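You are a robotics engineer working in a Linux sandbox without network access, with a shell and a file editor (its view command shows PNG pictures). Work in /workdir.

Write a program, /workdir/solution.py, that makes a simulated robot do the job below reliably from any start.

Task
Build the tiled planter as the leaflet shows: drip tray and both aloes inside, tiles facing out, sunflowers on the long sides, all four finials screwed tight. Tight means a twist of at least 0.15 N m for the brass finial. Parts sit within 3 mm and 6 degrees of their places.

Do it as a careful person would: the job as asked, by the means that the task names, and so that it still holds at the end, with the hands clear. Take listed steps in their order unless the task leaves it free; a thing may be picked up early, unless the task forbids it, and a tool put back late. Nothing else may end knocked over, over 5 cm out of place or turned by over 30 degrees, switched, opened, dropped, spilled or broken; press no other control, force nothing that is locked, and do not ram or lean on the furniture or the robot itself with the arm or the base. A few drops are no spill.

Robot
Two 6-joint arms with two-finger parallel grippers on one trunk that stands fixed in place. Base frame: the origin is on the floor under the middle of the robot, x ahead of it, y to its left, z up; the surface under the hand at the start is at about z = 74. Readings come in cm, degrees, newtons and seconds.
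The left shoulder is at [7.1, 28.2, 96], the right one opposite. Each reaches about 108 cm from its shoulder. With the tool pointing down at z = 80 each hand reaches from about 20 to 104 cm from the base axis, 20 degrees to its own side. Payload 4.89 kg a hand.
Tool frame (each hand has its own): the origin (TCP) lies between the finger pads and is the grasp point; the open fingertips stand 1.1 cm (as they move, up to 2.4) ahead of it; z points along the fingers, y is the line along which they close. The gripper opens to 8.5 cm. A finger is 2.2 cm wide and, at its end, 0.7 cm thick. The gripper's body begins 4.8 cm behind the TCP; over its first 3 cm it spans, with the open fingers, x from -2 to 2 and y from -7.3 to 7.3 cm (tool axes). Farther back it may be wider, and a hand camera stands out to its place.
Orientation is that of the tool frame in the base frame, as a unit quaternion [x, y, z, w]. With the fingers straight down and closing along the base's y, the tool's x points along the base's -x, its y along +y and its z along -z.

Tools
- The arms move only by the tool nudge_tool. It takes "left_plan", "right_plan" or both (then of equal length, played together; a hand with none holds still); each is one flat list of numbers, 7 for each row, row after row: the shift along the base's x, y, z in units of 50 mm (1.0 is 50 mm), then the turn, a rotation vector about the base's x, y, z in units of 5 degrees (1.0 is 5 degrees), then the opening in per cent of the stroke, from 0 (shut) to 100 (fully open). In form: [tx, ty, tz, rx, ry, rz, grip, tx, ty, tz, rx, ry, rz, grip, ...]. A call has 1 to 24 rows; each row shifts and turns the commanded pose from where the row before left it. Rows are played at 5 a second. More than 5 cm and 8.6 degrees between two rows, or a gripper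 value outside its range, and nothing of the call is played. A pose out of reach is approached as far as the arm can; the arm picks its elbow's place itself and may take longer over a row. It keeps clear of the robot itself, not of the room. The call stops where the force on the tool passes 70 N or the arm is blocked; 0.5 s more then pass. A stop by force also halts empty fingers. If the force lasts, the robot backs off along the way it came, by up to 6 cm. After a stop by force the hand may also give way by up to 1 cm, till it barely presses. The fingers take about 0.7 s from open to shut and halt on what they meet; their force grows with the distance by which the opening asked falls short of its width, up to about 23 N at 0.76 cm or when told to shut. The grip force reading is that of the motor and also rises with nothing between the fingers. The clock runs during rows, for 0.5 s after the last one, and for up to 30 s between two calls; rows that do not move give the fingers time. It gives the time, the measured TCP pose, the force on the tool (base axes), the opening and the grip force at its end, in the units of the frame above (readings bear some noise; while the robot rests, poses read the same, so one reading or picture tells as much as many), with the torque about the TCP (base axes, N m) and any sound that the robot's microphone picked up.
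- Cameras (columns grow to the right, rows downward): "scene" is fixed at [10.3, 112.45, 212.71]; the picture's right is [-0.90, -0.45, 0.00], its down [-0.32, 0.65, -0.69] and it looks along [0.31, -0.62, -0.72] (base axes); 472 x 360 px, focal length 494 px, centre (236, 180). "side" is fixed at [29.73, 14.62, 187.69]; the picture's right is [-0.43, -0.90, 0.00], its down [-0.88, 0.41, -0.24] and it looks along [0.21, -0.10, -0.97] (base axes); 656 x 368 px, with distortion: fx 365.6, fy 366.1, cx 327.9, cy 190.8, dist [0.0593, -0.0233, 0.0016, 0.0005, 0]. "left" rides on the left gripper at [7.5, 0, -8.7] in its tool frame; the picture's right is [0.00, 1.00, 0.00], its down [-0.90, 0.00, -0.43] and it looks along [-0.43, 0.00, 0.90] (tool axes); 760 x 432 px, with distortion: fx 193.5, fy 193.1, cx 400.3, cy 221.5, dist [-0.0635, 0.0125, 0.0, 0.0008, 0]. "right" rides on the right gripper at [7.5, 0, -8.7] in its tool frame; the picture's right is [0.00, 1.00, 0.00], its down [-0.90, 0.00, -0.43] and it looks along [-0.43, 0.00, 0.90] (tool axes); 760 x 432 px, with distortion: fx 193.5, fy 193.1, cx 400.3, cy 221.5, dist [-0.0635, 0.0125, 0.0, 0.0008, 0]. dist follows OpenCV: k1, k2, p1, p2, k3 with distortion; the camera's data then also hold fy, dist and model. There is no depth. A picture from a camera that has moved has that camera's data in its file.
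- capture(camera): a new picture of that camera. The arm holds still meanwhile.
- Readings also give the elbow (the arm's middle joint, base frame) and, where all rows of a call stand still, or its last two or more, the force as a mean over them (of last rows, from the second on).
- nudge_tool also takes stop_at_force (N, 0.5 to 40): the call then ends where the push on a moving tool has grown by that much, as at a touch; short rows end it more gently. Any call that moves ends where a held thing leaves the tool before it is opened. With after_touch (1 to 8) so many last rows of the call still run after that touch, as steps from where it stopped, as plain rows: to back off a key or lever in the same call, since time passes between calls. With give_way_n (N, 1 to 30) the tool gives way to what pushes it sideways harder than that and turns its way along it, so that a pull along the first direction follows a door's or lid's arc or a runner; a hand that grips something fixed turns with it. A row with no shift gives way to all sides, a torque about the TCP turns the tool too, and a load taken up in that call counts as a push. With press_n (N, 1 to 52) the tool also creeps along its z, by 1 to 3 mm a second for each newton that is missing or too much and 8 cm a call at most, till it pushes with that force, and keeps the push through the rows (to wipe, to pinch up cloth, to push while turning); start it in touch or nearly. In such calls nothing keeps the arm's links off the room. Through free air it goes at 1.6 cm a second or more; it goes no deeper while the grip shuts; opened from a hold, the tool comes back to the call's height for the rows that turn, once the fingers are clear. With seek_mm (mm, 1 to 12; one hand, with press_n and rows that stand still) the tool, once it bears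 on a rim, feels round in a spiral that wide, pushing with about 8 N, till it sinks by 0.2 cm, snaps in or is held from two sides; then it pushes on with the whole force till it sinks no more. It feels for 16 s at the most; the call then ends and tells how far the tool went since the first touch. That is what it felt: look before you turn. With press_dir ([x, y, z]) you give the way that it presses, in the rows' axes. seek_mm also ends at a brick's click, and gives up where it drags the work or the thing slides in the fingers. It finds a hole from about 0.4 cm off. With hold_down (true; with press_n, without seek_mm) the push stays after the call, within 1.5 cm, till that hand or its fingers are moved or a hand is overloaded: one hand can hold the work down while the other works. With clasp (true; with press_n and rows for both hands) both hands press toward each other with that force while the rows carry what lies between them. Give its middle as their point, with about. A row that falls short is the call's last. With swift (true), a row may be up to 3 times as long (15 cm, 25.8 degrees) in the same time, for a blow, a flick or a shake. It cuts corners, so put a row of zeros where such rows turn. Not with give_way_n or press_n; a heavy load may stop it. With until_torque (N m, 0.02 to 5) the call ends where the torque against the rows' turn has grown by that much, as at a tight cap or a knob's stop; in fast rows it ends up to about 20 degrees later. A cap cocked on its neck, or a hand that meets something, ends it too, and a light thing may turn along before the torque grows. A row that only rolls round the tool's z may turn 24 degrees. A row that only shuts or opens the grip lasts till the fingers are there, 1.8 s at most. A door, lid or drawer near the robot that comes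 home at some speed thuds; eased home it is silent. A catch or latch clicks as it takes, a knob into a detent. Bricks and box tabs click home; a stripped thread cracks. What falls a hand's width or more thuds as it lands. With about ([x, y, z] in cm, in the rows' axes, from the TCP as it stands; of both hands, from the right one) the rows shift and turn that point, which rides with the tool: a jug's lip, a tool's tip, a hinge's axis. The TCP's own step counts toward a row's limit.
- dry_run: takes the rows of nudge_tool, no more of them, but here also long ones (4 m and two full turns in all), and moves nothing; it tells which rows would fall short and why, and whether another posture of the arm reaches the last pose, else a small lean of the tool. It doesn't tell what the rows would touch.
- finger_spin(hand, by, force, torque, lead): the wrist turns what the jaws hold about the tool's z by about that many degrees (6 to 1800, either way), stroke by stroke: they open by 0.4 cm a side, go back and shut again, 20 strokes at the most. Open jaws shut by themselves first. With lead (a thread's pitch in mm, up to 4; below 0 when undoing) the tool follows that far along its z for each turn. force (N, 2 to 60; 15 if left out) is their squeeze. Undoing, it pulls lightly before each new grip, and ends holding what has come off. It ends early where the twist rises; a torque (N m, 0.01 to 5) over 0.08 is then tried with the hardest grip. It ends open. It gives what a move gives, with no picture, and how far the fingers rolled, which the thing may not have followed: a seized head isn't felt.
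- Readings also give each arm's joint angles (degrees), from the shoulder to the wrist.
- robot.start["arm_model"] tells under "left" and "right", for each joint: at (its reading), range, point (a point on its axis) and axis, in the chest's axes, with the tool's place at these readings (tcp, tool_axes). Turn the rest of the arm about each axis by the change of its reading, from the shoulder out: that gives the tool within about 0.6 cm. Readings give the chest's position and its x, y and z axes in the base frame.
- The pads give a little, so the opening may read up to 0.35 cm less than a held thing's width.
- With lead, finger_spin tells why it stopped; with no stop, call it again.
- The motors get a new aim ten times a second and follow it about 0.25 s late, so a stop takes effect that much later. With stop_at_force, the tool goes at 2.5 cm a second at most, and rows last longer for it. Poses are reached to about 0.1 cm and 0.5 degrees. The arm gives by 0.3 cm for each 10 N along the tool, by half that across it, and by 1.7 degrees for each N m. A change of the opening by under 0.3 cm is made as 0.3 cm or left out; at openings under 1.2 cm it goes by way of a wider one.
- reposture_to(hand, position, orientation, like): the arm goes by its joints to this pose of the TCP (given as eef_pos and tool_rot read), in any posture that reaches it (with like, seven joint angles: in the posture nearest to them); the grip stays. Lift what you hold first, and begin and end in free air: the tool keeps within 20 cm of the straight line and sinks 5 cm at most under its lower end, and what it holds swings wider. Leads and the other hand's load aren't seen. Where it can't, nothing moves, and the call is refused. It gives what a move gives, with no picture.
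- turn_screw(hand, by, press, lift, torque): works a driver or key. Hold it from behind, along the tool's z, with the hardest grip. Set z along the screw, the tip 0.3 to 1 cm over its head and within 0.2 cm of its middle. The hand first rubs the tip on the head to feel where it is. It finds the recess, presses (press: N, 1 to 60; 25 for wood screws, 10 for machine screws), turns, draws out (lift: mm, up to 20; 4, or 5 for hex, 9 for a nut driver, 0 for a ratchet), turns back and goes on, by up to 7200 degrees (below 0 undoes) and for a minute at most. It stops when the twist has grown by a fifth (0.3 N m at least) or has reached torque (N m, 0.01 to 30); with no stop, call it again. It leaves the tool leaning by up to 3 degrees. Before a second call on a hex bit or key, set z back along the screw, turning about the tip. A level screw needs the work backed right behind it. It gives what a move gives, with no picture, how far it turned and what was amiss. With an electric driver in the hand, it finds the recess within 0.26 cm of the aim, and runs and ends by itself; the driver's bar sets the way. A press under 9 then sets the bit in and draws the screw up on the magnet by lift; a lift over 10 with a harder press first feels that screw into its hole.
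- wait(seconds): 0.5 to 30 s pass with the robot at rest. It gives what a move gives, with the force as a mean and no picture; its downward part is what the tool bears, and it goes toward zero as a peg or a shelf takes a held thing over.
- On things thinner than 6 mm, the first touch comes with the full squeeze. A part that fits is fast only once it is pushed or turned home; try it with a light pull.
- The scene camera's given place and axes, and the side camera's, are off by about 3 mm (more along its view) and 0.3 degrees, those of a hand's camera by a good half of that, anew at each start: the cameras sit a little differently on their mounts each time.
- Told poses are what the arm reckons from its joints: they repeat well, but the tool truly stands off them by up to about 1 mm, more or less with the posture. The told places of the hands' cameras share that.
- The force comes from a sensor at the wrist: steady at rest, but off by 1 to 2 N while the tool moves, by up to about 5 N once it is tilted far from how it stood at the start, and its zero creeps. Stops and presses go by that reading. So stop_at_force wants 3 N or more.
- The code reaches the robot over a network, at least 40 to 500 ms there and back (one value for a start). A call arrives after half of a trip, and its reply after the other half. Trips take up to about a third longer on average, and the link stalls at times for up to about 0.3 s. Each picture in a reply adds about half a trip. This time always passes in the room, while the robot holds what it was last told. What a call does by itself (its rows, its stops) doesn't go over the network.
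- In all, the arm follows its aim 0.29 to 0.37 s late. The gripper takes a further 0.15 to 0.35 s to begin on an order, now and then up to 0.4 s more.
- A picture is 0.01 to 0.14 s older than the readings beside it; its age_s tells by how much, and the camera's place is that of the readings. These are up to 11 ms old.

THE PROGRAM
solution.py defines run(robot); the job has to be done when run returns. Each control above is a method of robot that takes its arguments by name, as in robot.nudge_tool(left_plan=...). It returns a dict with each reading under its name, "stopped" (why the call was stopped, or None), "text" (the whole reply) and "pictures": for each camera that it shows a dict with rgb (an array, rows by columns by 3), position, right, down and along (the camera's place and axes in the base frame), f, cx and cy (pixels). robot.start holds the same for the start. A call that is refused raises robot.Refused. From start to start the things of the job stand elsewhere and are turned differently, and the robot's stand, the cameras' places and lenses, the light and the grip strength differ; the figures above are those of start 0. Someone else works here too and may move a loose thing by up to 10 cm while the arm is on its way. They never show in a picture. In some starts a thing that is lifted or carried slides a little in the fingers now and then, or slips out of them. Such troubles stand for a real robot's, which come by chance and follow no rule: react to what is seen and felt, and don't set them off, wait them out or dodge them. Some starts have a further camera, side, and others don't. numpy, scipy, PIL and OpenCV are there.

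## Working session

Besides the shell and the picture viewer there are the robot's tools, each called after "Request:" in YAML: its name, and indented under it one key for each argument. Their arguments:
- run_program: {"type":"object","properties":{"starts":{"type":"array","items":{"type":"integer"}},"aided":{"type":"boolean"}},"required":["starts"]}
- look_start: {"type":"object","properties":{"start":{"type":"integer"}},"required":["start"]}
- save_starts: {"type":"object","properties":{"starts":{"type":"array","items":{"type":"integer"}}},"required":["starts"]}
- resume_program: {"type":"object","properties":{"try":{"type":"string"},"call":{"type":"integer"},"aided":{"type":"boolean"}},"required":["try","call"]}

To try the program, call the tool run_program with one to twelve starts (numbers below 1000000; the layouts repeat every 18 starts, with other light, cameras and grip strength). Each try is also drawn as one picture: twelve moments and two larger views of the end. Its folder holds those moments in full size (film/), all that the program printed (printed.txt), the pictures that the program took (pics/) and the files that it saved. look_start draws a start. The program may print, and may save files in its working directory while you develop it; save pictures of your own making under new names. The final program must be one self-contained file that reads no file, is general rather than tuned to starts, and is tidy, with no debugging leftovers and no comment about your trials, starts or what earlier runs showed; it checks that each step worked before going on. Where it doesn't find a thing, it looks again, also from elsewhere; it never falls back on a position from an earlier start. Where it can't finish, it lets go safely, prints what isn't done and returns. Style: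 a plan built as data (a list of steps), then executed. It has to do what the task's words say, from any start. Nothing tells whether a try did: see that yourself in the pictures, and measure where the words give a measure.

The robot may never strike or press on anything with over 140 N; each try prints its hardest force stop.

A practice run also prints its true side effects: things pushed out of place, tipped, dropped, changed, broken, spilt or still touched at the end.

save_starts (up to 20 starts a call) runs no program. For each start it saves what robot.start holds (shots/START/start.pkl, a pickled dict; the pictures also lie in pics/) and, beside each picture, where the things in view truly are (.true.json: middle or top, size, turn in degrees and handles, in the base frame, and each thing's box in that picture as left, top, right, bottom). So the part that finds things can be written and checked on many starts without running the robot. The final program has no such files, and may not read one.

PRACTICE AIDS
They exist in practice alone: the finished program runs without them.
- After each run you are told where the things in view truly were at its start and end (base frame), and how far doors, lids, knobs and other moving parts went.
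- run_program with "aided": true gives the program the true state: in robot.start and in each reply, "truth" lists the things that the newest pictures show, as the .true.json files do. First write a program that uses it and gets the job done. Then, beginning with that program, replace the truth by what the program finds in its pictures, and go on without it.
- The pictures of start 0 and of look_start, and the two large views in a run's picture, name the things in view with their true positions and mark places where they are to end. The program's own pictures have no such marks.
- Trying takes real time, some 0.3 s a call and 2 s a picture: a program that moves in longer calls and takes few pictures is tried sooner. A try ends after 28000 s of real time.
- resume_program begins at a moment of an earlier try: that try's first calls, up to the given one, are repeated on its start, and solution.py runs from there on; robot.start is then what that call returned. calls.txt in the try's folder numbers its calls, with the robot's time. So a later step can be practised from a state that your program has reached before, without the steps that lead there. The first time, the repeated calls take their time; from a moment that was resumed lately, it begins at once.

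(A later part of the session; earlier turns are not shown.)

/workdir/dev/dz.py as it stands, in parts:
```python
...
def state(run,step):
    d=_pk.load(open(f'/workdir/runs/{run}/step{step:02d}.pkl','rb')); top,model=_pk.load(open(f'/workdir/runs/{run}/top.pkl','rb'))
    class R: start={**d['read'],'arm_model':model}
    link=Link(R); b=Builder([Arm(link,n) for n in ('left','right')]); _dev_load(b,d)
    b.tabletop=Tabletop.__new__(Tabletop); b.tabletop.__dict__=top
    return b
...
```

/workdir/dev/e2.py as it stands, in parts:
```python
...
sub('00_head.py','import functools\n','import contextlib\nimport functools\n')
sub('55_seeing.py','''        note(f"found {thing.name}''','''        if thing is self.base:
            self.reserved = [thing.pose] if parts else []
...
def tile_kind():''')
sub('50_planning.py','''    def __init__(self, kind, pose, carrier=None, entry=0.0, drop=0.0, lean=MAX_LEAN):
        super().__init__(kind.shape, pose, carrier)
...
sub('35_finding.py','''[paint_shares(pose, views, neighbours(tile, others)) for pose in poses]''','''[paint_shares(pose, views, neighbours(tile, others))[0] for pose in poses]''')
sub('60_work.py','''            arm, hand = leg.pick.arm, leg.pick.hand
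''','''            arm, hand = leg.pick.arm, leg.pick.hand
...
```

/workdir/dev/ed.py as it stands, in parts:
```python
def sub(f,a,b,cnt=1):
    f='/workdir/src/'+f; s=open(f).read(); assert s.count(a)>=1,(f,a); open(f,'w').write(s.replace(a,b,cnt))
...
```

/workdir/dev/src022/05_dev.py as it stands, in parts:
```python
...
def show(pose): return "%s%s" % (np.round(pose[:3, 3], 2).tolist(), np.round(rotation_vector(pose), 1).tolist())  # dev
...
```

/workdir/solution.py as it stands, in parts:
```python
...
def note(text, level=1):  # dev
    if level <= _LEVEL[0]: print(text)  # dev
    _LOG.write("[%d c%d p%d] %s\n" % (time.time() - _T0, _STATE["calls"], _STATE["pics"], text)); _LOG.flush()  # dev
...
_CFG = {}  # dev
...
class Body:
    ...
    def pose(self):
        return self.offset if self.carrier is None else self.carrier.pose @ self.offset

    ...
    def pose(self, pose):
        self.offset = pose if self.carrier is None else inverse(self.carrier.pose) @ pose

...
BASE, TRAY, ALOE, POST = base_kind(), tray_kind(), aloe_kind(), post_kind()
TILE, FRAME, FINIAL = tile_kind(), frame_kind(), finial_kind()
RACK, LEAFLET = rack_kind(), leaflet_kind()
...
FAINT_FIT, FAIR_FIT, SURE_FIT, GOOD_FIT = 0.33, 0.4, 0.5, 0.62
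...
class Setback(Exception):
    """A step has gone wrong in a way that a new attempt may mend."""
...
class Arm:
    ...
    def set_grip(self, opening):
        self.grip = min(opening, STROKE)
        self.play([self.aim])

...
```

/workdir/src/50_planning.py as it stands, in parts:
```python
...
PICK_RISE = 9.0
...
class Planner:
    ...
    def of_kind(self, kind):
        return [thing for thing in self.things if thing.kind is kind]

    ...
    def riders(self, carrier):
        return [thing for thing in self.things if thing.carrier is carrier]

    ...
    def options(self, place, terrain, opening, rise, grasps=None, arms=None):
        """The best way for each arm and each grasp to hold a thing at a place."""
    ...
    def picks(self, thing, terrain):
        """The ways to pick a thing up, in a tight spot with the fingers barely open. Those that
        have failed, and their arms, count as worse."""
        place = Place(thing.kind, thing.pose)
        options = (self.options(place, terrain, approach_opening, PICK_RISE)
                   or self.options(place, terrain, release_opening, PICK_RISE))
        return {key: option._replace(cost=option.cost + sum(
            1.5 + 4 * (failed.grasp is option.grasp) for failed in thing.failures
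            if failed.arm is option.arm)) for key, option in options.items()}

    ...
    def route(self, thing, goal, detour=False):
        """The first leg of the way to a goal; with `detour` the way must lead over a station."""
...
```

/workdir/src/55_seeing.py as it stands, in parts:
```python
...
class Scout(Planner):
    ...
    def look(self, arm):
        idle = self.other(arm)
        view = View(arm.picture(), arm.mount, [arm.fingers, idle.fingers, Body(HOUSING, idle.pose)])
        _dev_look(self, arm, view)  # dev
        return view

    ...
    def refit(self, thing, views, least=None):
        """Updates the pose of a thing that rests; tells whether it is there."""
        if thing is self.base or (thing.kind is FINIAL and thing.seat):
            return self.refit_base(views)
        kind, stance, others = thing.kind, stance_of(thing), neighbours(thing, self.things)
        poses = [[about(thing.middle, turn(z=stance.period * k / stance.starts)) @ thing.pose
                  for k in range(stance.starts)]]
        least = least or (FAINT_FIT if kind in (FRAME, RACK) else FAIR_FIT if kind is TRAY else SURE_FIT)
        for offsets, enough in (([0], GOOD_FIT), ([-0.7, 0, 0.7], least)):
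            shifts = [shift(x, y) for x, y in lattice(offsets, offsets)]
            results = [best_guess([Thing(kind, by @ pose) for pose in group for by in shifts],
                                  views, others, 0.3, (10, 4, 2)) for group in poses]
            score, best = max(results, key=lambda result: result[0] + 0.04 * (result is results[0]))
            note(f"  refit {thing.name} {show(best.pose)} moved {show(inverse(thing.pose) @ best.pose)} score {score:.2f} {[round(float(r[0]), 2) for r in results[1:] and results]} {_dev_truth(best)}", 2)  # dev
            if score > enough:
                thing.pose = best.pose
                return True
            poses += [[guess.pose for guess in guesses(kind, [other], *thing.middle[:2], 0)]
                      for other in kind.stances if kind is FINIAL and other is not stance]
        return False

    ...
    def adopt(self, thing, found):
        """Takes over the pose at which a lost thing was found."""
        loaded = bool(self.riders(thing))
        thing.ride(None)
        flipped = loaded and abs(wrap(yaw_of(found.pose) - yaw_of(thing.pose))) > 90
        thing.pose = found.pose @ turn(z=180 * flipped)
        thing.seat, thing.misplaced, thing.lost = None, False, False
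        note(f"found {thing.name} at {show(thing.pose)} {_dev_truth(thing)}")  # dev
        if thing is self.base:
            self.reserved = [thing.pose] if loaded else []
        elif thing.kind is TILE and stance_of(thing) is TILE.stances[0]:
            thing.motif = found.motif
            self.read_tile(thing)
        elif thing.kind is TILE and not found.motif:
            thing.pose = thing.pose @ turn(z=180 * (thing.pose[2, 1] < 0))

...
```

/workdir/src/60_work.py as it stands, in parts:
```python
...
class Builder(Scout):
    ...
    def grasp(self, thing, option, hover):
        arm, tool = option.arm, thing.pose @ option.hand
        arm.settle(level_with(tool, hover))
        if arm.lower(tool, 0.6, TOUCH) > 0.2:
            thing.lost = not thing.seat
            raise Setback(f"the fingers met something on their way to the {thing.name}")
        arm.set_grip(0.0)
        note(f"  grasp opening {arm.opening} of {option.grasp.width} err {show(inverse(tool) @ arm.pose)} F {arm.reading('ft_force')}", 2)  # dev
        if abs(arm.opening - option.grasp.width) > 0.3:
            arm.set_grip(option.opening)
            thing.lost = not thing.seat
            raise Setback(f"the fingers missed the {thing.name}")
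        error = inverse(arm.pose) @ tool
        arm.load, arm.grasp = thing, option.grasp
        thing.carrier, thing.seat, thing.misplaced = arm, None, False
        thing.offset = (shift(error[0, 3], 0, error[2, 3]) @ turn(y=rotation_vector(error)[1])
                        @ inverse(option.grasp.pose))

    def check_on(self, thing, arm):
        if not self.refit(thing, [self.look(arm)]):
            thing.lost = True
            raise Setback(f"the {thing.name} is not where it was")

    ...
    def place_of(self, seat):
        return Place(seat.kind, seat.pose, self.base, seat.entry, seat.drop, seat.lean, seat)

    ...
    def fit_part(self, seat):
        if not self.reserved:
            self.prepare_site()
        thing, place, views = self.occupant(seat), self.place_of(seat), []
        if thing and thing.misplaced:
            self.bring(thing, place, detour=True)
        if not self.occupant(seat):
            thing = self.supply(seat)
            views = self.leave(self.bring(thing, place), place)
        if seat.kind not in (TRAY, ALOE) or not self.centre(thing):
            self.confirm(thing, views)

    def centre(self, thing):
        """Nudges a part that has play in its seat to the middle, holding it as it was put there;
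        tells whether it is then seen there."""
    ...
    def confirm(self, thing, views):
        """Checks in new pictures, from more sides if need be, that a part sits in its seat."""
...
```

```bash
cd /workdir/dev; cat > e1.py <<'EOF'
from ed import *
sub('60_work.py','''            self.confirm(thing, views)

    def centre''','''            self.confirm(thing, views)
        if _CFG.get("redo") and thing.kind.name in _CFG["redo"]: _CFG["redo"].remove(thing.kind.name); thing.misplaced = True; raise Setback("dev redo")  # dev

    def centre''')
sub('50_planning.py','''                   or self.options(place, terrain, release_opening, PICK_RISE))
''','''                   or self.options(place, terrain, release_opening, PICK_RISE))
        if _CFG.get("askew") and thing.kind is FINIAL and thing.pose[2, 2] < 0.5 and self.riders(self.base): options = {k: o for k, o in options.items() if o.grasp.rough and abs(abs(o.grasp.pose[2, 1]) - (1, 0.707)[_CFG["askew"] % 2]) < 0.1} or options  # dev
''')
sub('60_work.py','''        arm.set_grip(0.0)
        note(f"  grasp''','''        arm.set_grip(0.0)
        if thing.kind is FINIAL and option.grasp.rough and _CFG.get("askew"): _CFG["askew"] -= 1; note("ASKEW")  # dev
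        note(f"  grasp''')
sub('55_seeing.py','''        least = least or (FAINT_FIT if kind in (FRAME, RACK) else FAIR_FIT if kind is TRAY else SURE_FIT)
''','''        least = least or (FAINT_FIT if kind in (FRAME, RACK) else
                          FAIR_FIT if kind is TRAY else SURE_FIT)
''')
EOF
python3 e1.py; rm e1.py; cd ..; export OMP_NUM_THREADS=1 OPENBLAS_NUM_THREADS=1; python3 dev/dz.py 022_start78 25 finial 24 full 2>&1 | tail -3; python3 dev/build.py final && python3 dev/lint.py; python3 dev/build.py '{"redo":["frame"],"askew":2}'; grep -n "^_CFG" solution.py
```

```text
022_start78 finial 0-1: 0.75 1-2: 1.00 2-3: 1.00 3-4: 1.00 4-5: 1.00 5-6: 1.00 6-7: 1.00 7-8: 1.00 t 7.34 max 11.7
unused [('run', 2233)]
2242 lines; >100: 0 >104:
29:_CFG = {}  # dev
2318:_CFG.update({"redo":["frame"],"askew":2})
```

```bash
cd /workdir/dev; cat > /tmp/t2.py <<'EOF'
import sys; sys.argv=['x']; __name__='x'
exec(open('/workdir/dev/dz.py').read())
for run in ['022_start%d'%i for i in (68,69,70,71,72,73,74,75,77,78)]:
    b=state(run,22); f=b.of_kind(FRAME)[0]; f.misplaced=True; t0=time.time()
    leg=b.route(f,b.place_of(f.seat),True)
    print(run, leg.pick and (leg.pick.arm.name, leg.pick.opening, round(leg.cost,1), show(leg.place.pose)), '%.1f s'%(time.time()-t0))
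EOF
export OMP_NUM_THREADS=1 OPENBLAS_NUM_THREADS=1; python3 /tmp/t2.py
```

```text
022_start68 ('right', np.float64(2.6), np.float64(17.8), '[80.0, -26.0, 74.0][0.0, 0.0, 47.3]') 0.6 s
022_start69 ('right', np.float64(2.6), np.float64(15.0), '[62.0, -28.0, 74.0][-0.0, -0.0, -91.8]') 0.5 s
022_start70 ('right', np.float64(2.6), np.float64(17.9), '[70.0, -20.0, 74.0][0.0, 0.0, 57.8]') 0.5 s
022_start71 ('right', np.float64(2.6), np.float64(17.3), '[66.0, -26.0, 74.0][-0.0, -0.0, -176.2]') 0.5 s
022_start72 ('right', np.float64(2.6), np.float64(19.1), '[52.0, -22.0, 74.0][0.0, 0.0, 90.0]') 0.5 s
022_start73 ('right', np.float64(2.6), np.float64(19.5), '[84.0, -28.0, 74.0][0.0, 0.0, 150.0]') 0.5 s
022_start74 ('left', np.float64(2.6), np.float64(17.3), '[80.0, 42.0, 74.0][0.0, 0.0, 156.4]') 0.5 s
022_start75 ('right', np.float64(2.6), np.float64(16.7), '[82.0, -18.0, 74.0][0.0, 0.0, 2.9]') 0.5 s
022_start77 ('right', np.float64(2.6), np.float64(17.7), '[74.0, -32.0, 74.0][0.0, 0.0, 55.0]') 0.6 s
022_start78 ('right', np.float64(2.6), np.float64(18.5), '[54.0, -22.0, 74.0][0.0, 0.0, 85.6]') 0.5 s
```

```bash
cd /workdir/dev; python3 - <<'EOF'
from ed import *
sub('55_seeing.py','if thing is self.base or (thing.kind is FINIAL and thing.seat):','if thing is self.base or thing.seat:')
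EOF
grep -n "thing.lost, leg = True, None" -B3 -A3 ../src/60_work.py; cd ..; python3 dev/build.py '{"redo":["frame"],"askew":2}'
```

```text
47-            expected = thing.pose @ hand
48-            hover = self.travel(arm, expected, leg.pick.opening)
49-            if not self.refit(thing, [self.look(arm)]):
50:                thing.lost, leg = True, None
51-                continue
52-            off, turned_by = distances(expected, thing.pose @ hand)
53-            change = max(off / 0.2, turned_by / (7 if thing.kind is FINIAL else 2.5))
```

```bash
cd /workdir/dev; python3 - <<'EOF'
from ed import *
sub('55_seeing.py','if thing is self.base or thing.seat:','if thing is self.base:')
sub('60_work.py','''            if not self.refit(thing, [self.look(arm)]):
                thing.lost, leg = True, None
''','''            if thing.seat:
                self.check_on(self.base, arm)
            elif not self.refit(thing, [self.look(arm)]):
                thing.lost, leg = True, None
''')
EOF
cd ..; python3 dev/build.py '{"redo":["frame"],"askew":2}'; python3 -m py_compile solution.py; sed -n 95,130p src/60_work.py
```

```text
        option = None
        for _ in range(5):
            option = self.put_option(arm, place) or option
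            if not option:
                raise Setback(f"the {arm.load.name} can't be set down as it is held")
            alike = option.hand @ inverse(arm.grasp.pose)
            expected = place.pose @ alike @ inverse(arm.load.offset)
            self.travel(arm, expected)
            if place.carrier:
                self.check_on(place.carrier, arm)
            tool = place.pose @ alike @ inverse(arm.load.offset)
            off, turned_by = distances(expected, tool)
            if off < 0.25 and turned_by < 2:
                return tool, option.drop
        raise Setback(f"the {arm.load.name} could not be lined up")

    def insert(self, arm, place):
        """Lowers the load into a place, feeling for the way in if it lands on an edge."""
        tool, drop = self.line_up(arm, place)
        if not place.entry:
            arm.lower(raised(tool, drop - 0.15), 2.5, TOUCH)
            return
        arm.settle(raised(tool, place.entry + HOVER))
        tool, mouth = raised(tool, drop), tool[2, 3] + place.entry
        enough = min(0.45 * place.entry, 0.3 if place.kind is FRAME else 0.6)
        before, left = np.inf, self.sink(arm, tool, mouth)
        while enough < left < before - 0.2 and not probes(place, left):
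            arm.play([arm.aim] * 3, press_n=6, seek_mm=3, press_dir=[0, 0, -1])
            note(f"  seek {arm.link.readings['stopped']} lateral {(arm.pose - tool)[:3, 3].round(2)}")  # dev
            before, left = left, self.sink(arm, tool, mouth)
        origin = tool if place.kind is TILE else arm.aim
        for x, y, yaw in probes(place, left):
            if left > enough:
                beside = place.pose @ placed(x, y, 0, yaw) @ inverse(place.pose) @ origin
                arm.glide(raised(arm.aim, 0.7))
                arm.glide(level_with(beside, arm.aim), 0.1, stop_at_force=PUSH)
```

Request:
run_program:
  starts: [67,76,79,80,81,82,83,84,85,86,87,88]
  aided: true

```text
start 67: the program ran to its end; ended at 2305 s after 788 calls; force stops 0; side effects: none; picture: runs/023_start67/film.png
truly, at the start (base frame, cm): planter base middle [75.3, -9.3, 80.1], turned -82.0 degrees; grooved post middle [51.3, 26.6, 78.1], turned -125.0 degrees; grooved post middle [81.1, 25.4, 78.1], turned -12.0 degrees; grooved post middle [77.8, 6.2, 78.1], turned 23.0 degrees; grooved post middle [64.2, 21.9, 78.1], turned 21.0 degrees; grooved post middle [56.1, 34.4, 78.1], turned 138.0 degrees; grooved post middle [50.3, 11.5, 78.1], turned 71.0 degrees; sunflower tile middle [55.5, 13.5, 78.6], turned -90.0 degrees; sunflower tile middle [63.5, 13.5, 78.6], turned -90.0 degrees; sunflower tile middle [67.5, 13.5, 78.6], turned -90.0 degrees; sunflower tile middle [75.5, 13.5, 78.6], turned -90.0 degrees; daisy tile middle [59.5, 13.5, 78.6], turned -90.0 degrees; daisy tile middle [71.5, 13.5, 78.6], turned -90.0 degrees; zinc drip tray middle [60.3, -38.5, 75.7], turned -102.0 degrees; potted aloe middle [48.8, -19.5, 80.4], turned 145.0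 degrees; potted aloe middle [62.2, -16.4, 80.4], turned 173.0 degrees
truly, at the end (base frame, cm): planter base middle [67.7, -4.8, 80.1], turned -33.0 degrees; grooved post middle [62.6, 4.1, 79.9], turned -123.0 degrees; grooved post middle [65.2, -8.7, 79.9], turned -33.0 degrees; grooved post middle [72.8, -13.7, 79.9], turned -31.0 degrees; grooved post middle [70.3, -1.0, 79.9], turned -33.0 degrees; grooved post middle [57.5, -3.5, 79.9], turned 57.0 degrees; grooved post middle [77.9, -6.0, 79.9], turned 56.0 degrees; sunflower tile middle [61.4, -6.1, 80.1], turned -34.0 degrees; sunflower tile middle [69.0, -11.1, 80.1], turned -33.0 degrees; sunflower tile middle [66.3, 1.6, 80.1], turned 147.0 degrees; sunflower tile middle [74.1, -3.5, 80.1], turned 147.0 degrees; daisy tile middle [75.3, -9.8, 80.1], turned 56.0 degrees; daisy tile middle [60.0, 0.2, 80.1], turned -123.0 degrees; zinc drip tray middle [67.7, -4.8, 77.5], turned -34.0 degrees; potted aloe middle [71.5, -7.4, 82.6], turned -115.0 degrees; potted aloe middle [63.9, -2.2, 82.6], turned -61.0 degrees
fit tray 1 of 1: the tray slipped out of the fingers
fit aloe 1 of 2: the aloe slipped out of the fingers
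fit frame 1 of 1: dev redo
screw on finial 1 of 4: the fingers missed the finial
The planter is built.

start 76: the program ran to its end; ended at 2299 s after 738 calls; force stops 0; side effects: none; picture: runs/023_start76/film.png
truly, at the start (base frame, cm): planter base middle [79.4, 0.6, 80.1], turned -35.0 degrees; grooved post middle [80.7, 35.5, 78.1], turned -25.0 degrees; grooved post middle [89.1, 30.0, 78.1], turned -172.0 degrees; grooved post middle [91.0, 44.1, 78.1], turned -92.0 degrees; grooved post middle [57.5, 14.5, 78.1], turned -62.0 degrees; grooved post middle [71.3, 39.8, 78.1], turned 168.0 degrees; grooved post middle [91.4, 19.7, 78.1], turned -83.0 degrees; sunflower tile middle [66.1, 22.3, 78.6], turned -88.0 degrees; sunflower tile middle [74.1, 22.6, 78.6], turned -88.0 degrees; sunflower tile middle [78.1, 22.8, 78.6], turned -88.0 degrees; sunflower tile middle [86.1, 23.1, 78.6], turned -88.0 degrees; daisy tile middle [70.1, 22.5, 78.6], turned -88.0 degrees; daisy tile middle [82.1, 22.9, 78.6], turned -88.0 degrees; zinc drip tray middle [68.5, -38.7, 75.7], turned -52.0 degrees; potted aloe middle [61.7, -9.2, 80.4], turned -90.0 degrees; potted aloe middle [70.8, -18.6, 80.4], turned 158.0 degrees
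truly, at the end (base frame, cm): planter base middle [76.1, 5.1, 80.1], turned -93.0 degrees; grooved post middle [80.6, 4.9, 79.9], turned -2.0 degrees; grooved post middle [71.1, -3.8, 79.9], turned 178.0 degrees; grooved post middle [81.1, 14.0, 79.9], turned -92.0 degrees; grooved post middle [80.3, -4.3, 79.9], turned -94.0 degrees; grooved post middle [71.5, 5.3, 79.9], turned 178.0 degrees; grooved post middle [71.9, 14.4, 79.9], turned 176.0 degrees; sunflower tile middle [71.3, 0.8, 80.1], turned -93.0 degrees; sunflower tile middle [71.7, 9.8, 80.1], turned -92.0 degrees; sunflower tile middle [80.4, 0.2, 80.1], turned 88.0 degrees; sunflower tile middle [80.9, 9.4, 80.1], turned 87.0 degrees; daisy tile middle [76.4, 14.1, 80.1], turned 177.0 degrees; daisy tile middle [75.6, -4.0, 80.1], turned -3.0 degrees; zinc drip tray middle [76.2, 5.1, 77.5], turned -92.0 degrees; potted aloe middle [75.9, 0.5, 82.6], turned 28.0 degrees; potted aloe middle [76.4, 9.7, 82.6], turned -69.0 degrees
fit frame 1 of 1: dev redo
The planter is built.

start 79: the program ran to its end; ended at 2329 s after 715 calls; force stops 0; side effects: none; picture: runs/023_start79/film.png
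truly, at the start (base frame, cm): planter base middle [66.0, -10.4, 80.1], turned 178.0 degrees; grooved post middle [57.8, 16.4, 78.1], turned -21.0 degrees; grooved post middle [58.2, 1.5, 78.1], turned -155.0 degrees; grooved post middle [86.4, -1.4, 78.1], turned 92.0 degrees; grooved post middle [63.5, 42.7, 78.1], turned -14.0 degrees; grooved post middle [81.0, 32.3, 78.1], turned -18.0 degrees; grooved post middle [74.7, 33.3, 78.1], turned 134.0 degrees; sunflower tile middle [65.7, 22.9, 78.6], turned -89.0 degrees; sunflower tile middle [73.7, 23.1, 78.6], turned -89.0 degrees; sunflower tile middle [77.7, 23.2, 78.6], turned -89.0 degrees; sunflower tile middle [85.7, 23.4, 78.6], turned -89.0 degrees; daisy tile middle [69.7, 23.0, 78.6], turned -89.0 degrees; daisy tile middle [81.7, 23.3, 78.6], turned -89.0 degrees; zinc drip tray middle [66.7, -27.9, 75.7], turned 84.0 degrees; potted aloe middle [57.0, -22.1, 80.4], turned -93.0 degrees; potted aloe middle [58.8, -42.2, 80.4], turned -100.0 degrees
truly, at the end (base frame, cm): planter base middle [64.4, -8.9, 80.1], turned 178.0 degrees; grooved post middle [73.4, -13.8, 79.9], turned -1.0 degrees; grooved post middle [73.7, -4.6, 79.9], turned 177.0 degrees; grooved post middle [55.1, -13.2, 79.9], turned 88.0 degrees; grooved post middle [55.3, -4.0, 79.9], turned 1.0 degrees; grooved post middle [64.5, -4.3, 79.9], turned -2.0 degrees; grooved post middle [64.2, -13.4, 79.9], turned 88.0 degrees; sunflower tile middle [69.1, -4.5, 80.1], turned 178.0 degrees; sunflower tile middle [59.9, -4.1, 80.1], turned 178.0 degrees; sunflower tile middle [68.7, -13.6, 80.1], turned -2.0 degrees; sunflower tile middle [59.7, -13.4, 80.1], turned -2.0 degrees; daisy tile middle [73.5, -9.2, 80.1], turned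 89.0 degrees; daisy tile middle [55.2, -8.6, 80.1], turned -92.0 degrees; zinc drip tray middle [64.4, -8.9, 77.5], turned 179.0 degrees; potted aloe middle [69.0, -9.0, 82.6], turned -35.0 degrees; potted aloe middle [59.8, -8.8, 82.6], turned 34.0 degrees
fit frame 1 of 1: dev redo
The planter is built.

start 80: the program ran to its end; ended at 2149 s after 772 calls; force stops 0; side effects: none; picture: runs/023_start80/film.png
truly, at the start (base frame, cm): planter base middle [64.7, -13.8, 80.1], turned -161.0 degrees; grooved post middle [48.4, 3.3, 78.1], turned -121.0 degrees; grooved post middle [77.1, 34.4, 78.1], turned 153.0 degrees; grooved post middle [55.8, 21.4, 78.1], turned 99.0 degrees; grooved post middle [70.8, 22.5, 78.1], turned -131.0 degrees; grooved post middle [51.9, 34.3, 78.1], turned -160.0 degrees; grooved post middle [67.4, 30.3, 78.1], turned 10.0 degrees; sunflower tile middle [62.5, 14.3, 78.6], turned -91.0 degrees; sunflower tile middle [70.5, 14.2, 78.6], turned -91.0 degrees; sunflower tile middle [74.5, 14.1, 78.6], turned -91.0 degrees; sunflower tile middle [82.5, 14.0, 78.6], turned -91.0 degrees; daisy tile middle [66.5, 14.2, 78.6], turned -91.0 degrees; daisy tile middle [78.5, 14.1, 78.6], turned -91.0 degrees; zinc drip tray middle [60.6, -37.0, 75.7], turned -90.0 degrees; potted aloe middle [52.8, -51.5, 80.4], turned -31.0 degrees; potted aloe middle [52.3, -40.3, 80.4], turned 92.0 degrees
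truly, at the end (base frame, cm): planter base middle [66.0, -12.4, 80.1], turned -141.0 degrees; grooved post middle [61.7, -21.8, 79.9], turned -139.0 degrees; grooved post middle [76.1, -10.3, 79.9], turned 130.0 degrees; grooved post middle [68.9, -16.0, 79.9], turned 36.0 degrees; grooved post middle [56.0, -14.5, 79.9], turned -143.0 degrees; grooved post middle [70.3, -3.1, 79.9], turned 128.0 degrees; grooved post middle [63.2, -8.8, 79.9], turned -51.0 degrees; sunflower tile middle [65.4, -18.9, 80.1], turned 39.0 degrees; sunflower tile middle [72.6, -13.2, 80.1], turned 39.0 degrees; sunflower tile middle [59.7, -11.7, 80.1], turned -141.0 degrees; sunflower tile middle [66.7, -5.9, 80.1], turned -141.0 degrees; daisy tile middle [58.8, -18.1, 80.1], turned -52.0 degrees; daisy tile middle [73.2, -6.8, 80.1], turned 129.0 degrees; zinc drip tray middle [66.1, -12.5, 77.5], turned -141.0 degrees; potted aloe middle [69.6, -9.6, 82.6], turned -51.0 degrees; potted aloe middle [62.5, -15.4, 82.6], turned 115.0 degrees
fit frame 1 of 1: dev redo
fit frame 1 of 1: the fingers met something on their way to the frame
screw on finial 1 of 4: the fingers missed the finial
The planter is built.

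start 81: the program ran to its end; ended at 2280 s after 810 calls; force stops 0; side effects: none; picture: runs/023_start81/film.png
truly, at the start (base frame, cm): planter base middle [67.7, -3.4, 80.1], turned -88.0 degrees; grooved post middle [65.7, 31.9, 78.1], turned -124.0 degrees; grooved post middle [87.0, 22.3, 78.1], turned -175.0 degrees; grooved post middle [79.0, 8.2, 78.1], turned -53.0 degrees; grooved post middle [56.1, 1.3, 78.1], turned -22.0 degrees; grooved post middle [72.0, 32.2, 78.1], turned -178.0 degrees; grooved post middle [47.5, 13.7, 78.1], turned -19.0 degrees; sunflower tile middle [57.4, 16.2, 78.6], turned -68.0 degrees; sunflower tile middle [64.8, 19.2, 78.6], turned -68.0 degrees; sunflower tile middle [68.5, 20.7, 78.6], turned -68.0 degrees; sunflower tile middle [75.9, 23.7, 78.6], turned -68.0 degrees; daisy tile middle [61.1, 17.7, 78.6], turned -68.0 degrees; daisy tile middle [72.2, 22.2, 78.6], turned -68.0 degrees; zinc drip tray middle [68.1, -21.7, 75.7], turned 6.0 degrees; potted aloe middle [48.8, 5.4, 80.4], turned 150.0 degrees; potted aloe middle [55.5, -34.0, 80.4], turned -151.0 degrees
truly, at the end (base frame, cm): planter base middle [67.7, -3.5, 80.1], turned -88.0 degrees; grooved post middle [62.7, 5.5, 79.9], turned -88.0 degrees; grooved post middle [72.2, -3.4, 79.9], turned -178.0 degrees; grooved post middle [63.4, -12.9, 79.9], turned 4.0 degrees; grooved post middle [72.6, -12.6, 79.9], turned -88.0 degrees; grooved post middle [71.9, 5.8, 79.9], turned -177.0 degrees; grooved post middle [63.1, -3.7, 79.9], turned 2.0 degrees; sunflower tile middle [72.5, -8.0, 80.1], turned 92.0 degrees; sunflower tile middle [72.0, 1.2, 80.1], turned 92.0 degrees; sunflower tile middle [63.2, -8.3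, 80.1], turned -88.0 degrees; sunflower tile middle [62.9, 0.9, 80.1], turned -88.0 degrees; daisy tile middle [68.1, -12.7, 80.1], turned 1.0 degrees; daisy tile middle [67.3, 5.6, 80.1], turned -178.0 degrees; zinc drip tray middle [67.6, -3.6, 77.5], turned -88.0 degrees; potted aloe middle [67.9, -8.1, 82.6], turned -147.0 degrees; potted aloe middle [67.6, 1.1, 82.6], turned 1.0 degrees
fit frame 1 of 1: dev redo
screw on finial 1 of 4: the fingers missed the finial
The planter is built.

start 82: the program ran to its end; ended at 2308 s after 773 calls; force stops 0; side effects: none; picture: runs/023_start82/film.png
truly, at the start (base frame, cm): planter base middle [76.2, 3.5, 80.1], turned 11.0 degrees; grooved post middle [62.8, 42.5, 78.1], turned -125.0 degrees; grooved post middle [75.7, 41.5, 78.1], turned -140.0 degrees; grooved post middle [80.1, 30.4, 78.1], turned 3.0 degrees; grooved post middle [87.3, 38.4, 78.1], turned 85.0 degrees; grooved post middle [87.0, 29.5, 78.1], turned 86.0 degrees; grooved post middle [86.4, 45.4, 78.1], turned 86.0 degrees; sunflower tile middle [65.2, 22.9, 78.6], turned -95.0 degrees; sunflower tile middle [73.2, 22.1, 78.6], turned -95.0 degrees; sunflower tile middle [77.2, 21.7, 78.6], turned -95.0 degrees; sunflower tile middle [85.1, 21.0, 78.6], turned -95.0 degrees; daisy tile middle [69.2, 22.5, 78.6], turned -95.0 degrees; daisy tile middle [81.2, 21.3, 78.6], turned -95.0 degrees; zinc drip tray middle [73.1, -22.2, 75.7], turned -86.0 degrees; potted aloe middle [55.8, 7.8, 80.4], turned -17.0 degrees; potted aloe middle [60.7, -21.0, 80.4], turned 81.0 degrees
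truly, at the end (base frame, cm): planter base middle [74.7, 6.6, 80.1], turned 12.0 degrees; grooved post middle [82.8, 13.0, 79.9], turned -167.0 degrees; grooved post middle [73.8, 11.1, 79.9], turned -169.0 degrees; grooved post middle [66.6, 0.3, 79.9], turned 11.0 degrees; grooved post middle [75.6, 2.0, 79.9], turned 102.0 degrees; grooved post middle [64.8, 9.3, 79.9], turned 101.0 degrees; grooved post middle [84.6, 3.9, 79.9], turned 101.0 degrees; sunflower tile middle [69.3, 10.2, 80.1], turned -169.0 degrees; sunflower tile middle [71.0, 1.2, 80.1], turned 12.0 degrees; sunflower tile middle [80.1, 3.0, 80.1], turned 12.0 degrees; sunflower tile middle [78.2, 12.1, 80.1], turned -169.0 degrees; daisy tile middle [65.7, 4.8, 80.1], turned -78.0 degrees; daisy tile middle [83.8, 8.4, 80.1], turned 101.0 degrees; zinc drip tray middle [74.7, 6.6, 77.5], turned 12.0 degrees; potted aloe middle [70.2, 5.7, 82.6], turned 84.0 degrees; potted aloe middle [79.2, 7.4, 82.6], turned 107.0 degrees
fit frame 1 of 1: the frame slipped out of the fingers
fit frame 1 of 1: dev redo
screw on finial 3 of 4: the finial slipped out of the fingers
screw on finial 3 of 4: the right arm was stopped: stopped in row 2 (right hand): the held thing left the tool; the commanded pose is now th
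screw on finial 3 of 4: the finial slipped out of the fingers
The planter is built.

start 83: the program ran to its end; ended at 2194 s after 707 calls; force stops 0; side effects: none; picture: runs/023_start83/film.png
truly, at the start (base frame, cm): planter base middle [80.4, -5.0, 80.1], turned 95.0 degrees; grooved post middle [57.7, 31.1, 78.1], turned -65.0 degrees; grooved post middle [88.4, 24.6, 78.1], turned -60.0 degrees; grooved post middle [77.5, 40.4, 78.1], turned 10.0 degrees; grooved post middle [81.0, 26.0, 78.1], turned -129.0 degrees; grooved post middle [57.6, 7.4, 78.1], turned 85.0 degrees; grooved post middle [78.4, 35.6, 78.1], turned -171.0 degrees; sunflower tile middle [56.2, 17.3, 78.6], turned -88.0 degrees; sunflower tile middle [64.2, 17.6, 78.6], turned -88.0 degrees; sunflower tile middle [68.2, 17.8, 78.6], turned -88.0 degrees; sunflower tile middle [76.2, 18.1, 78.6], turned -88.0 degrees; daisy tile middle [60.2, 17.5, 78.6], turned -88.0 degrees; daisy tile middle [72.2, 18.0, 78.6], turned -88.0 degrees; zinc drip tray middle [67.1, -29.6, 75.7], turned -87.0 degrees; potted aloe middle [64.2, -46.3, 80.4], turned -38.0 degrees; potted aloe middle [55.1, -23.8, 80.4], turned 141.0 degrees
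truly, at the end (base frame, cm): planter base middle [74.2, -1.8, 80.1], turned 65.0 degrees; grooved post middle [70.0, 0.2, 79.9], turned -114.0 degrees; grooved post middle [78.3, -3.6, 79.9], turned -115.0 degrees; grooved post middle [73.9, 8.5, 79.9], turned -25.0 degrees; grooved post middle [66.1, -8.2, 79.9], turned -114.0 degrees; grooved post middle [74.5, -12.0, 79.9], turned 65.0 degrees; grooved post middle [82.2, 4.7, 79.9], turned -115.0 degrees; sunflower tile middle [80.2, 0.5, 80.1], turned 65.0 degrees; sunflower tile middle [76.4, -7.7, 80.1], turned 66.0 degrees; sunflower tile middle [68.1, -3.9, 80.1], turned -115.0 degrees; sunflower tile middle [72.0, 4.3, 80.1], turned -115.0 degrees; daisy tile middle [77.9, 6.5, 80.1], turned 155.0 degrees; daisy tile middle [70.2, -10.1, 80.1], turned -24.0 degrees; zinc drip tray middle [74.2, -1.7, 77.5], turned -114.0 degrees; potted aloe middle [76.1, 2.4, 82.6], turned 87.0 degrees; potted aloe middle [72.3, -6.0, 82.6], turned 86.0 degrees
fit frame 1 of 1: dev redo
The planter is built.

start 84: the program ran to its end; ended at 665 s after 244 calls; force stops 0; side effects: none; picture: runs/023_start84/film.png
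truly, at the start (base frame, cm): planter base middle [76.6, 3.0, 80.1], turned -93.0 degrees; grooved post middle [73.9, 32.3, 78.1], turned 87.0 degrees; grooved post middle [65.6, 40.7, 78.1], turned 83.0 degrees; grooved post middle [63.9, 47.2, 78.1], turned -16.0 degrees; grooved post middle [57.5, 31.4, 78.1], turned 110.0 degrees; grooved post middle [62.6, 8.3, 78.1], turned 180.0 degrees; grooved post middle [60.5, 24.8, 78.1], turned 155.0 degrees; sunflower tile middle [67.0, 24.3, 78.6], turned -92.0 degrees; sunflower tile middle [75.0, 24.0, 78.6], turned -92.0 degrees; sunflower tile middle [79.0, 23.9, 78.6], turned -92.0 degrees; sunflower tile middle [87.0, 23.6, 78.6], turned -92.0 degrees; daisy tile middle [71.0, 24.1, 78.6], turned -92.0 degrees; daisy tile middle [83.0, 23.7, 78.6], turned -92.0 degrees; zinc drip tray middle [72.6, -22.6, 75.7], turned -113.0 degrees; potted aloe middle [59.9, -19.3, 80.4], turned -48.0 degrees; potted aloe middle [61.4, -28.5, 80.4], turned -25.0 degrees
truly, at the end (base frame, cm): planter base middle [76.5, 4.3, 80.1], turned -103.0 degrees; grooved post middle [73.9, 32.3, 78.1], turned 87.0 degrees; grooved post middle [65.6, 40.7, 78.1], turned 83.0 degrees; grooved post middle [63.9, 47.2, 78.1], turned -16.0 degrees; grooved post middle [57.5, 31.4, 78.1], turned 110.0 degrees; grooved post middle [62.6, 8.3, 78.1], turned 180.0 degrees; grooved post middle [60.5, 24.8, 78.1], turned 155.0 degrees; sunflower tile middle [67.0, 24.3, 78.6], turned -92.0 degrees; sunflower tile middle [75.0, 24.0, 78.6], turned -92.0 degrees; sunflower tile middle [79.0, 23.9, 78.6], turned -92.0 degrees; sunflower tile middle [87.0, 23.6, 78.6], turned -92.0 degrees; daisy tile middle [71.0, 24.1, 78.6], turned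 -92.0 degrees; daisy tile middle [83.0, 23.7, 78.6], turned -92.0 degrees; zinc drip tray middle [76.6, 4.3, 77.5], turned 77.0 degrees; potted aloe middle [75.5, -0.2, 82.6], turned 30.0 degrees; potted aloe middle [64.8, -32.2, 76.7], turned -40.0 degrees
fit aloe 2 of 2: the aloe slipped out of the fingers
fit aloe 2 of 2: there is no way to bring the aloe to its place
fit aloe 2 of 2: there is no way to bring the aloe to its place
fit aloe 2 of 2: there is no way to bring the aloe to its place
fit aloe 2 of 2: there is no way to bring the aloe to its place
fit aloe 2 of 2: there is no way to bring the aloe to its place
fit aloe 2 of 2: there is no way to bring the aloe to its place
fit aloe 2 of 2: there is no way to bring the aloe to its place
fit aloe 2 of 2: there is no way to bring the aloe to its place
fit aloe 2 of 2: there is no way to bring the aloe to its place
Not done: 'fit aloe 2 of 2' and the 20 steps after it.

start 85: the program ran to its end; ended at 2221 s after 730 calls; force stops 0; side effects: none; picture: runs/023_start85/film.png
truly, at the start (base frame, cm): planter base middle [75.3, -9.3, 80.1], turned -82.0 degrees; grooved post middle [51.3, 26.6, 78.1], turned -125.0 degrees; grooved post middle [81.1, 25.4, 78.1], turned -12.0 degrees; grooved post middle [77.8, 6.2, 78.1], turned 23.0 degrees; grooved post middle [64.2, 21.9, 78.1], turned 21.0 degrees; grooved post middle [56.1, 34.4, 78.1], turned 138.0 degrees; grooved post middle [50.3, 11.5, 78.1], turned 71.0 degrees; sunflower tile middle [55.5, 13.5, 78.6], turned -90.0 degrees; sunflower tile middle [63.5, 13.5, 78.6], turned -90.0 degrees; sunflower tile middle [67.5, 13.5, 78.6], turned -90.0 degrees; sunflower tile middle [75.5, 13.5, 78.6], turned -90.0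 degrees; daisy tile middle [59.5, 13.5, 78.6], turned -90.0 degrees; daisy tile middle [71.5, 13.5, 78.6], turned -90.0 degrees; zinc drip tray middle [60.3, -38.5, 75.7], turned -102.0 degrees; potted aloe middle [48.8, -19.5, 80.4], turned 145.0 degrees; potted aloe middle [62.2, -16.4, 80.4], turned 173.0 degrees
truly, at the end (base frame, cm): planter base middle [66.2, -4.7, 80.1], turned -42.0 degrees; grooved post middle [63.0, -8.1, 79.9], turned -133.0 degrees; grooved post middle [62.4, 4.8, 79.9], turned -42.0 degrees; grooved post middle [69.8, -14.3, 79.9], turned 47.0 degrees; grooved post middle [69.2, -1.3, 79.9], turned -43.0 degrees; grooved post middle [56.3, -1.9, 79.9], turned 47.0 degrees; grooved post middle [76.0, -7.6, 79.9], turned 46.0 degrees; sunflower tile middle [59.6, -5.0, 80.1], turned -43.0 degrees; sunflower tile middle [66.4, -11.2, 80.1], turned -42.0 degrees; sunflower tile middle [65.8, 1.7, 80.1], turned 137.0 degrees; sunflower tile middle [72.6, -4.5, 80.1], turned 137.0 degrees; daisy tile middle [72.9, -11.0, 80.1], turned 47.0 degrees; daisy tile middle [59.3, 1.5, 80.1], turned -133.0 degrees; zinc drip tray middle [66.2, -4.8, 77.5], turned -42.0 degrees; potted aloe middle [62.8, -1.6, 82.6], turned -153.0 degrees; potted aloe middle [69.5, -7.8, 82.6], turned 10.0 degrees
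fit frame 1 of 1: dev redo
The planter is built.

start 86: the program ran to its end; ended at 2038 s after 696 calls; force stops 0; side effects: none; picture: runs/023_start86/film.png
truly, at the start (base frame, cm): planter base middle [78.0, -12.4, 80.1], turned -104.0 degrees; grooved post middle [59.7, -1.2, 78.1], turned -159.0 degrees; grooved post middle [60.6, 26.8, 78.1], turned -168.0 degrees; grooved post middle [88.8, 4.9, 78.1], turned 145.0 degrees; grooved post middle [65.2, 18.7, 78.1], turned 36.0 degrees; grooved post middle [65.3, 34.6, 78.1], turned -35.0 degrees; grooved post middle [88.9, 14.9, 78.1], turned 2.0 degrees; sunflower tile middle [60.3, 6.4, 78.6], turned -91.0 degrees; sunflower tile middle [68.3, 6.3, 78.6], turned -91.0 degrees; sunflower tile middle [72.3, 6.2, 78.6], turned -91.0 degrees; sunflower tile middle [80.3, 6.0, 78.6], turned -91.0 degrees; daisy tile middle [64.3, 6.3, 78.6], turned -91.0 degrees; daisy tile middle [76.3, 6.1, 78.6], turned -91.0 degrees; zinc drip tray middle [65.0, -43.0, 75.7], turned -91.0 degrees; potted aloe middle [59.1, -17.4, 80.4], turned 63.0 degrees; potted aloe middle [56.2, -33.0, 80.4], turned -85.0 degrees
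truly, at the end (base frame, cm): planter base middle [67.2, -12.1, 80.1], turned -132.0 degrees; grooved post middle [64.5, -22.1, 79.9], turned 138.0 degrees; grooved post middle [70.5, -15.2, 79.9], turned 138.0 degrees; grooved post middle [69.9, -2.3, 79.9], turned 137.0 degrees; grooved post middle [57.7, -15.8, 79.9], turned 48.0 degrees; grooved post middle [63.8, -9.0, 79.9], turned -42.0 degrees; grooved post middle [76.7, -8.3, 79.9], turned -42.0 degrees; sunflower tile middle [67.5, -18.7, 80.1], turned 49.0 degrees; sunflower tile middle [66.8, -5.6, 80.1], turned -133.0 degrees; sunflower tile middle [73.7, -11.8, 80.1], turned 48.0 degrees; sunflower tile middle [60.7, -12.4, 80.1], turned -132.0 degrees; daisy tile middle [61.2, -19.0, 80.1], turned -43.0 degrees; daisy tile middle [73.4, -5.3, 80.1], turned 138.0 degrees; zinc drip tray middle [67.2, -12.2, 77.5], turned -132.0 degrees; potted aloe middle [70.3, -8.8, 82.6], turned 66.0 degrees; potted aloe middle [64.2, -15.6, 82.6], turned -67.0 degrees
fit frame 1 of 1: dev redo
The planter is built.

start 87: the program ran to its end; ended at 2404 s after 717 calls; force stops 0; side effects: none; picture: runs/023_start87/film.png
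truly, at the start (base frame, cm): planter base middle [65.7, -6.0, 80.1], turned -2.0 degrees; grooved post middle [63.3, 5.2, 78.1], turned 170.0 degrees; grooved post middle [57.5, 39.7, 78.1], turned -74.0 degrees; grooved post middle [73.2, 7.7, 78.1], turned -71.0 degrees; grooved post middle [45.8, 0.0, 78.1], turned -16.0 degrees; grooved post middle [60.4, 32.6, 78.1], turned 0.0 degrees; grooved post middle [55.4, 30.6, 78.1], turned -58.0 degrees; sunflower tile middle [50.2, 22.7, 78.6], turned -100.0 degrees; sunflower tile middle [58.1, 21.2, 78.6], turned -100.0 degrees; sunflower tile middle [62.0, 20.5, 78.6], turned -100.0 degrees; sunflower tile middle [69.9, 19.1, 78.6], turned -100.0 degrees; daisy tile middle [54.1, 22.0, 78.6], turned -100.0 degrees; daisy tile middle [65.9, 19.8, 78.6], turned -100.0 degrees; zinc drip tray middle [60.1, -29.0, 75.7], turned -86.0 degrees; potted aloe middle [43.0, -12.6, 80.4], turned -71.0 degrees; potted aloe middle [46.1, -36.2, 80.4], turned 39.0 degrees
truly, at the end (base frame, cm): planter base middle [65.6, -5.9, 80.1], turned -3.0 degrees; grooved post middle [74.5, -11.0, 79.9], turned 177.0 degrees; grooved post middle [56.6, -0.8, 79.9], turned -93.0 degrees; grooved post middle [75.0, -1.8, 79.9], turned -94.0 degrees; grooved post middle [65.9, -1.3, 79.9], turned -3.0 degrees; grooved post middle [56.3, -10.1, 79.9], turned -2.0 degrees; grooved post middle [65.4, -10.5, 79.9], turned -93.0 degrees; sunflower tile middle [60.9, -10.3, 80.1], turned -3.0 degrees; sunflower tile middle [70.0, -10.7, 80.1], turned -3.0 degrees; sunflower tile middle [61.2, -1.0, 80.1], turned 177.0 degrees; sunflower tile middle [70.4, -1.6, 80.1], turned 177.0 degrees; daisy tile middle [56.4, -5.6, 80.1], turned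 -92.0 degrees; daisy tile middle [74.7, -6.3, 80.1], turned 87.0 degrees; zinc drip tray middle [65.6, -5.9, 77.5], turned -3.0 degrees; potted aloe middle [70.1, -6.1, 82.6], turned -148.0 degrees; potted aloe middle [61.1, -5.7, 82.6], turned 172.0 degrees
fit post 5 of 6: the post slipped out of the fingers
fit frame 1 of 1: dev redo
The planter is built.

start 88: the program ran to its end; ended at 2084 s after 689 calls; force stops 0; side effects: none; picture: runs/023_start88/film.png
truly, at the start (base frame, cm): planter base middle [65.8, 3.5, 80.1], turned 58.0 degrees; grooved post middle [65.1, 45.3, 78.1], turned 167.0 degrees; grooved post middle [83.7, 37.3, 78.1], turned 124.0 degrees; grooved post middle [76.4, 44.9, 78.1], turned -35.0 degrees; grooved post middle [50.2, 38.5, 78.1], turned -24.0 degrees; grooved post middle [75.4, 39.4, 78.1], turned -105.0 degrees; grooved post middle [44.0, 13.9, 78.1], turned 99.0 degrees; sunflower tile middle [50.7, 27.9, 78.6], turned -99.0 degrees; sunflower tile middle [58.6, 26.7, 78.6], turned -99.0 degrees; sunflower tile middle [62.6, 26.1, 78.6], turned -99.0 degrees; sunflower tile middle [70.5, 24.9, 78.6], turned -99.0 degrees; daisy tile middle [54.7, 27.3, 78.6], turned -99.0 degrees; daisy tile middle [66.6, 25.5, 78.6], turned -99.0 degrees; zinc drip tray middle [55.7, -23.0, 75.7], turned -87.0 degrees; potted aloe middle [53.3, -39.9, 80.4], turned 54.0 degrees; potted aloe middle [45.9, -1.6, 80.4], turned 176.0 degrees
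truly, at the end (base frame, cm): planter base middle [65.6, 3.7, 80.1], turned 58.0 degrees; grooved post middle [61.7, 6.1, 79.9], turned 148.0 degrees; grooved post middle [69.5, 1.3, 79.9], turned 58.0 degrees; grooved post middle [66.5, 13.9, 79.9], turned -121.0 degrees; grooved post middle [56.8, -1.7, 79.9], turned -32.0 degrees; grooved post middle [74.3, 9.0, 79.9], turned 149.0 degrees; grooved post middle [64.7, -6.5, 79.9], turned 60.0 degrees; sunflower tile middle [64.1, 10.0, 80.1], turned -122.0 degrees; sunflower tile middle [59.2, 2.2, 80.1], turned -122.0 degrees; sunflower tile middle [67.1, -2.7, 80.1], turned 58.0 degrees; sunflower tile middle [71.9, 5.2, 80.1], turned 58.0 degrees; daisy tile middle [70.4, 11.5, 80.1], turned 148.0 degrees; daisy tile middle [60.7, -4.1, 80.1], turned -32.0 degrees; zinc drip tray middle [65.7, 3.6, 77.5], turned -122.0 degrees; potted aloe middle [68.2, 7.5, 82.6], turned 172.0 degrees; potted aloe middle [63.2, -0.2, 82.6], turned 174.0 degrees
fit frame 1 of 1: dev redo
The planter is built.
```

```bash
cd /workdir; awk '/== 6 /{p=1} p' runs/023_start84/log.txt | cut -c1-230 | grep -v "nudge \[\].*o8" | head -40; ls runs/023_start84/pics | tail -4; ls runs/023_start84/look* | tail -3
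```

```text
[531 c171 p50] == 6 fit aloe 2 of 2 t443.7 cpu 57 mem 167
[532 c171 p50] take aloe [61.54, -28.56, 74.0][0.0, 0.0, 0.0] right lean 31 cost 6.0 to [77.67, 8.75, 76.2][0.0, 0.0, 77.5]
[537 c173 p50]     right nudge [] t452.2 [62.93, -27.15, 89.25][-6.1, -150.3, -1.2] o7.85 F[-1.0, 0.7, 0.2] M[-0.11, -0.14, 0.09]   
[538 c174 p50]     right nudge [] t453.5 [62.33, -28.49, 89.05][-0.0, -148.8, 0.2] o7.85 F[-1.5, 0.4, -0.1] M[-0.06, -0.18, 0.06]   
[539 c175 p51]   refit aloe [61.61, -28.53, 74.0][0.0, 0.0, 0.0] moved [0.07, 0.03, 0.0][0.0, 0.0, 0.0] score 0.89 [] TRUTH d[0.21, -0.03, 0.02] yaw 25 tilt 0/0
[542 c176 p51]     right nudge ['stop_'] t459.1 [62.32, -28.46, 81.12][-0.0, -148.8, 0.2] o7.85 F[-1.3, 0.3, 0.0] M[-0.06, -0.17, 0.07]   
[545 c177 p51]     right nudge [] t461.6 [62.32, -28.46, 81.13][-0.0, -148.8, 0.2] o5.43 F[-1.2, 0.1, 0.1] M[-0.03, -0.16, 0.06]   
[545 c177 p51]   grasp opening 5.43 of 5.6 err [0.03, 0.07, -0.02][0.1, 0.2, 0.0] F [-1.2  0.1  0.1]
[547 c178 p51]     right nudge [] t463.3 [62.32, -28.48, 83.59][-0.0, -148.8, 0.2] o5.43 F[-1.6, 1.0, -1.5] M[-0.15, -0.23, 0.09]   TRUTH d[0.31, 0.02, -0.02] yaw 25 tilt 0/0
[549 c179 p51]     right nudge [] t465.7 [65.88, -19.31, 94.88][42.8, -143.6, 12.1] o3.72 F[-2.7, -0.4, 0.0] M[0.02, -0.36, 0.12] stopped in row 8 (right hand): the held thing left the tool  TRUTH d[2.09, 12.1, 17.37] yaw -35 tilt
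[549 c179 p51] SETBACK fit aloe 2 of 2: the aloe slipped out of the fingers 
[552 c181 p52] MISMATCH potted aloe [64.8, -32.2, 76.7] yaw -40.0 tilt 83 by 13.1
[564 c186 p54]    aloe 0.82 0.77 [ 65.  -32.2  76.8]
[564 c186 p54]    aloe 0.29 0.71 [ 65.5 -28.1  80.4]
[564 c186 p54] found aloe at [66.22, -25.99, 76.0][71.2, 58.7, -81.1] TRUTH d[0.21, -0.05, 0.14] yaw 29 tilt 83/82
[565 c186 p54] SETBACK fit aloe 2 of 2: there is no way to bring the aloe to its place 
[581 c193 p57]    aloe 0.74 0.74 [ 65.  -32.3  76.8]
[581 c193 p57]    aloe 0.27 0.68 [ 65.3 -29.6  80.4]
[581 c193 p57] found aloe at [66.18, -26.0, 76.0][71.0, 58.8, -80.9] TRUTH d[0.2, -0.06, 0.14] yaw 29 tilt 83/83
[581 c193 p57] SETBACK fit aloe 2 of 2: there is no way to bring the aloe to its place 
[597 c200 p60]    aloe 0.74 0.74 [ 65.  -32.2  76.8]
[597 c200 p60]    aloe 0.27 0.68 [ 65.3 -29.5  80.4]
[597 c200 p60] found aloe at [66.16, -25.99, 76.0][70.9, 58.9, -80.9] TRUTH d[0.19, -0.05, 0.14] yaw 29 tilt 83/83
[597 c200 p60] SETBACK fit aloe 2 of 2: there is no way to bring the aloe to its place 
[614 c207 p63]    aloe 0.74 0.74 [ 65.  -32.2  76.8]
[614 c207 p63]    aloe 0.27 0.68 [ 65.3 -29.5  80.4]
[614 c207 p63] found aloe at [66.17, -25.99, 76.0][71.0, 58.8, -81.0] TRUTH d[0.18, -0.05, 0.14] yaw 29 tilt 83/82
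[614 c207 p63] SETBACK fit aloe 2 of 2: there is no way to bring the aloe to its place 
[630 c214 p66]    aloe 0.74 0.74 [ 65.  -32.2  76.8]
[630 c214 p66]    aloe 0.27 0.68 [ 65.3 -29.5  80.4]
[630 c214 p66] found aloe at [66.17, -25.98, 76.0][71.0, 58.8, -80.9] TRUTH d[0.19, -0.04, 0.14] yaw 29 tilt 83/82
[631 c214 p66] SETBACK fit aloe 2 of 2: there is no way to bring the aloe to its place 
[648 c221 p69]    aloe 0.74 0.74 [ 65.  -32.2  76.8]
[648 c221 p69]    aloe 0.28 0.68 [ 65.3 -29.5  80.4]
[648 c221 p69] found aloe at [66.17, -25.97, 76.0][70.8, 58.9, -80.8] TRUTH d[0.21, -0.04, 0.14] yaw 30 tilt 83/82
[648 c221 p69] SETBACK fit aloe 2 of 2: there is no way to bring the aloe to its place 
[668 c228 p72]    aloe 0.74 0.74 [ 65.  -32.2  76.8]
[668 c228 p72]    aloe 0.27 0.68 [ 65.3 -29.5  80.4]
[668 c228 p72] found aloe at [66.16, -25.99, 76.0][70.9, 58.9, -80.9] TRUTH d[0.19, -0.05, 0.14] yaw 29 tilt 83/82
[668 c228 p72] SETBACK fit aloe 2 of 2: there is no way to bring the aloe to its place 
279_right.json
279_right.png
282_right.json
282_right.png
runs/023_start84/look0237.pkl
runs/023_start84/look0239.pkl
runs/023_start84/look0242.pkl
```

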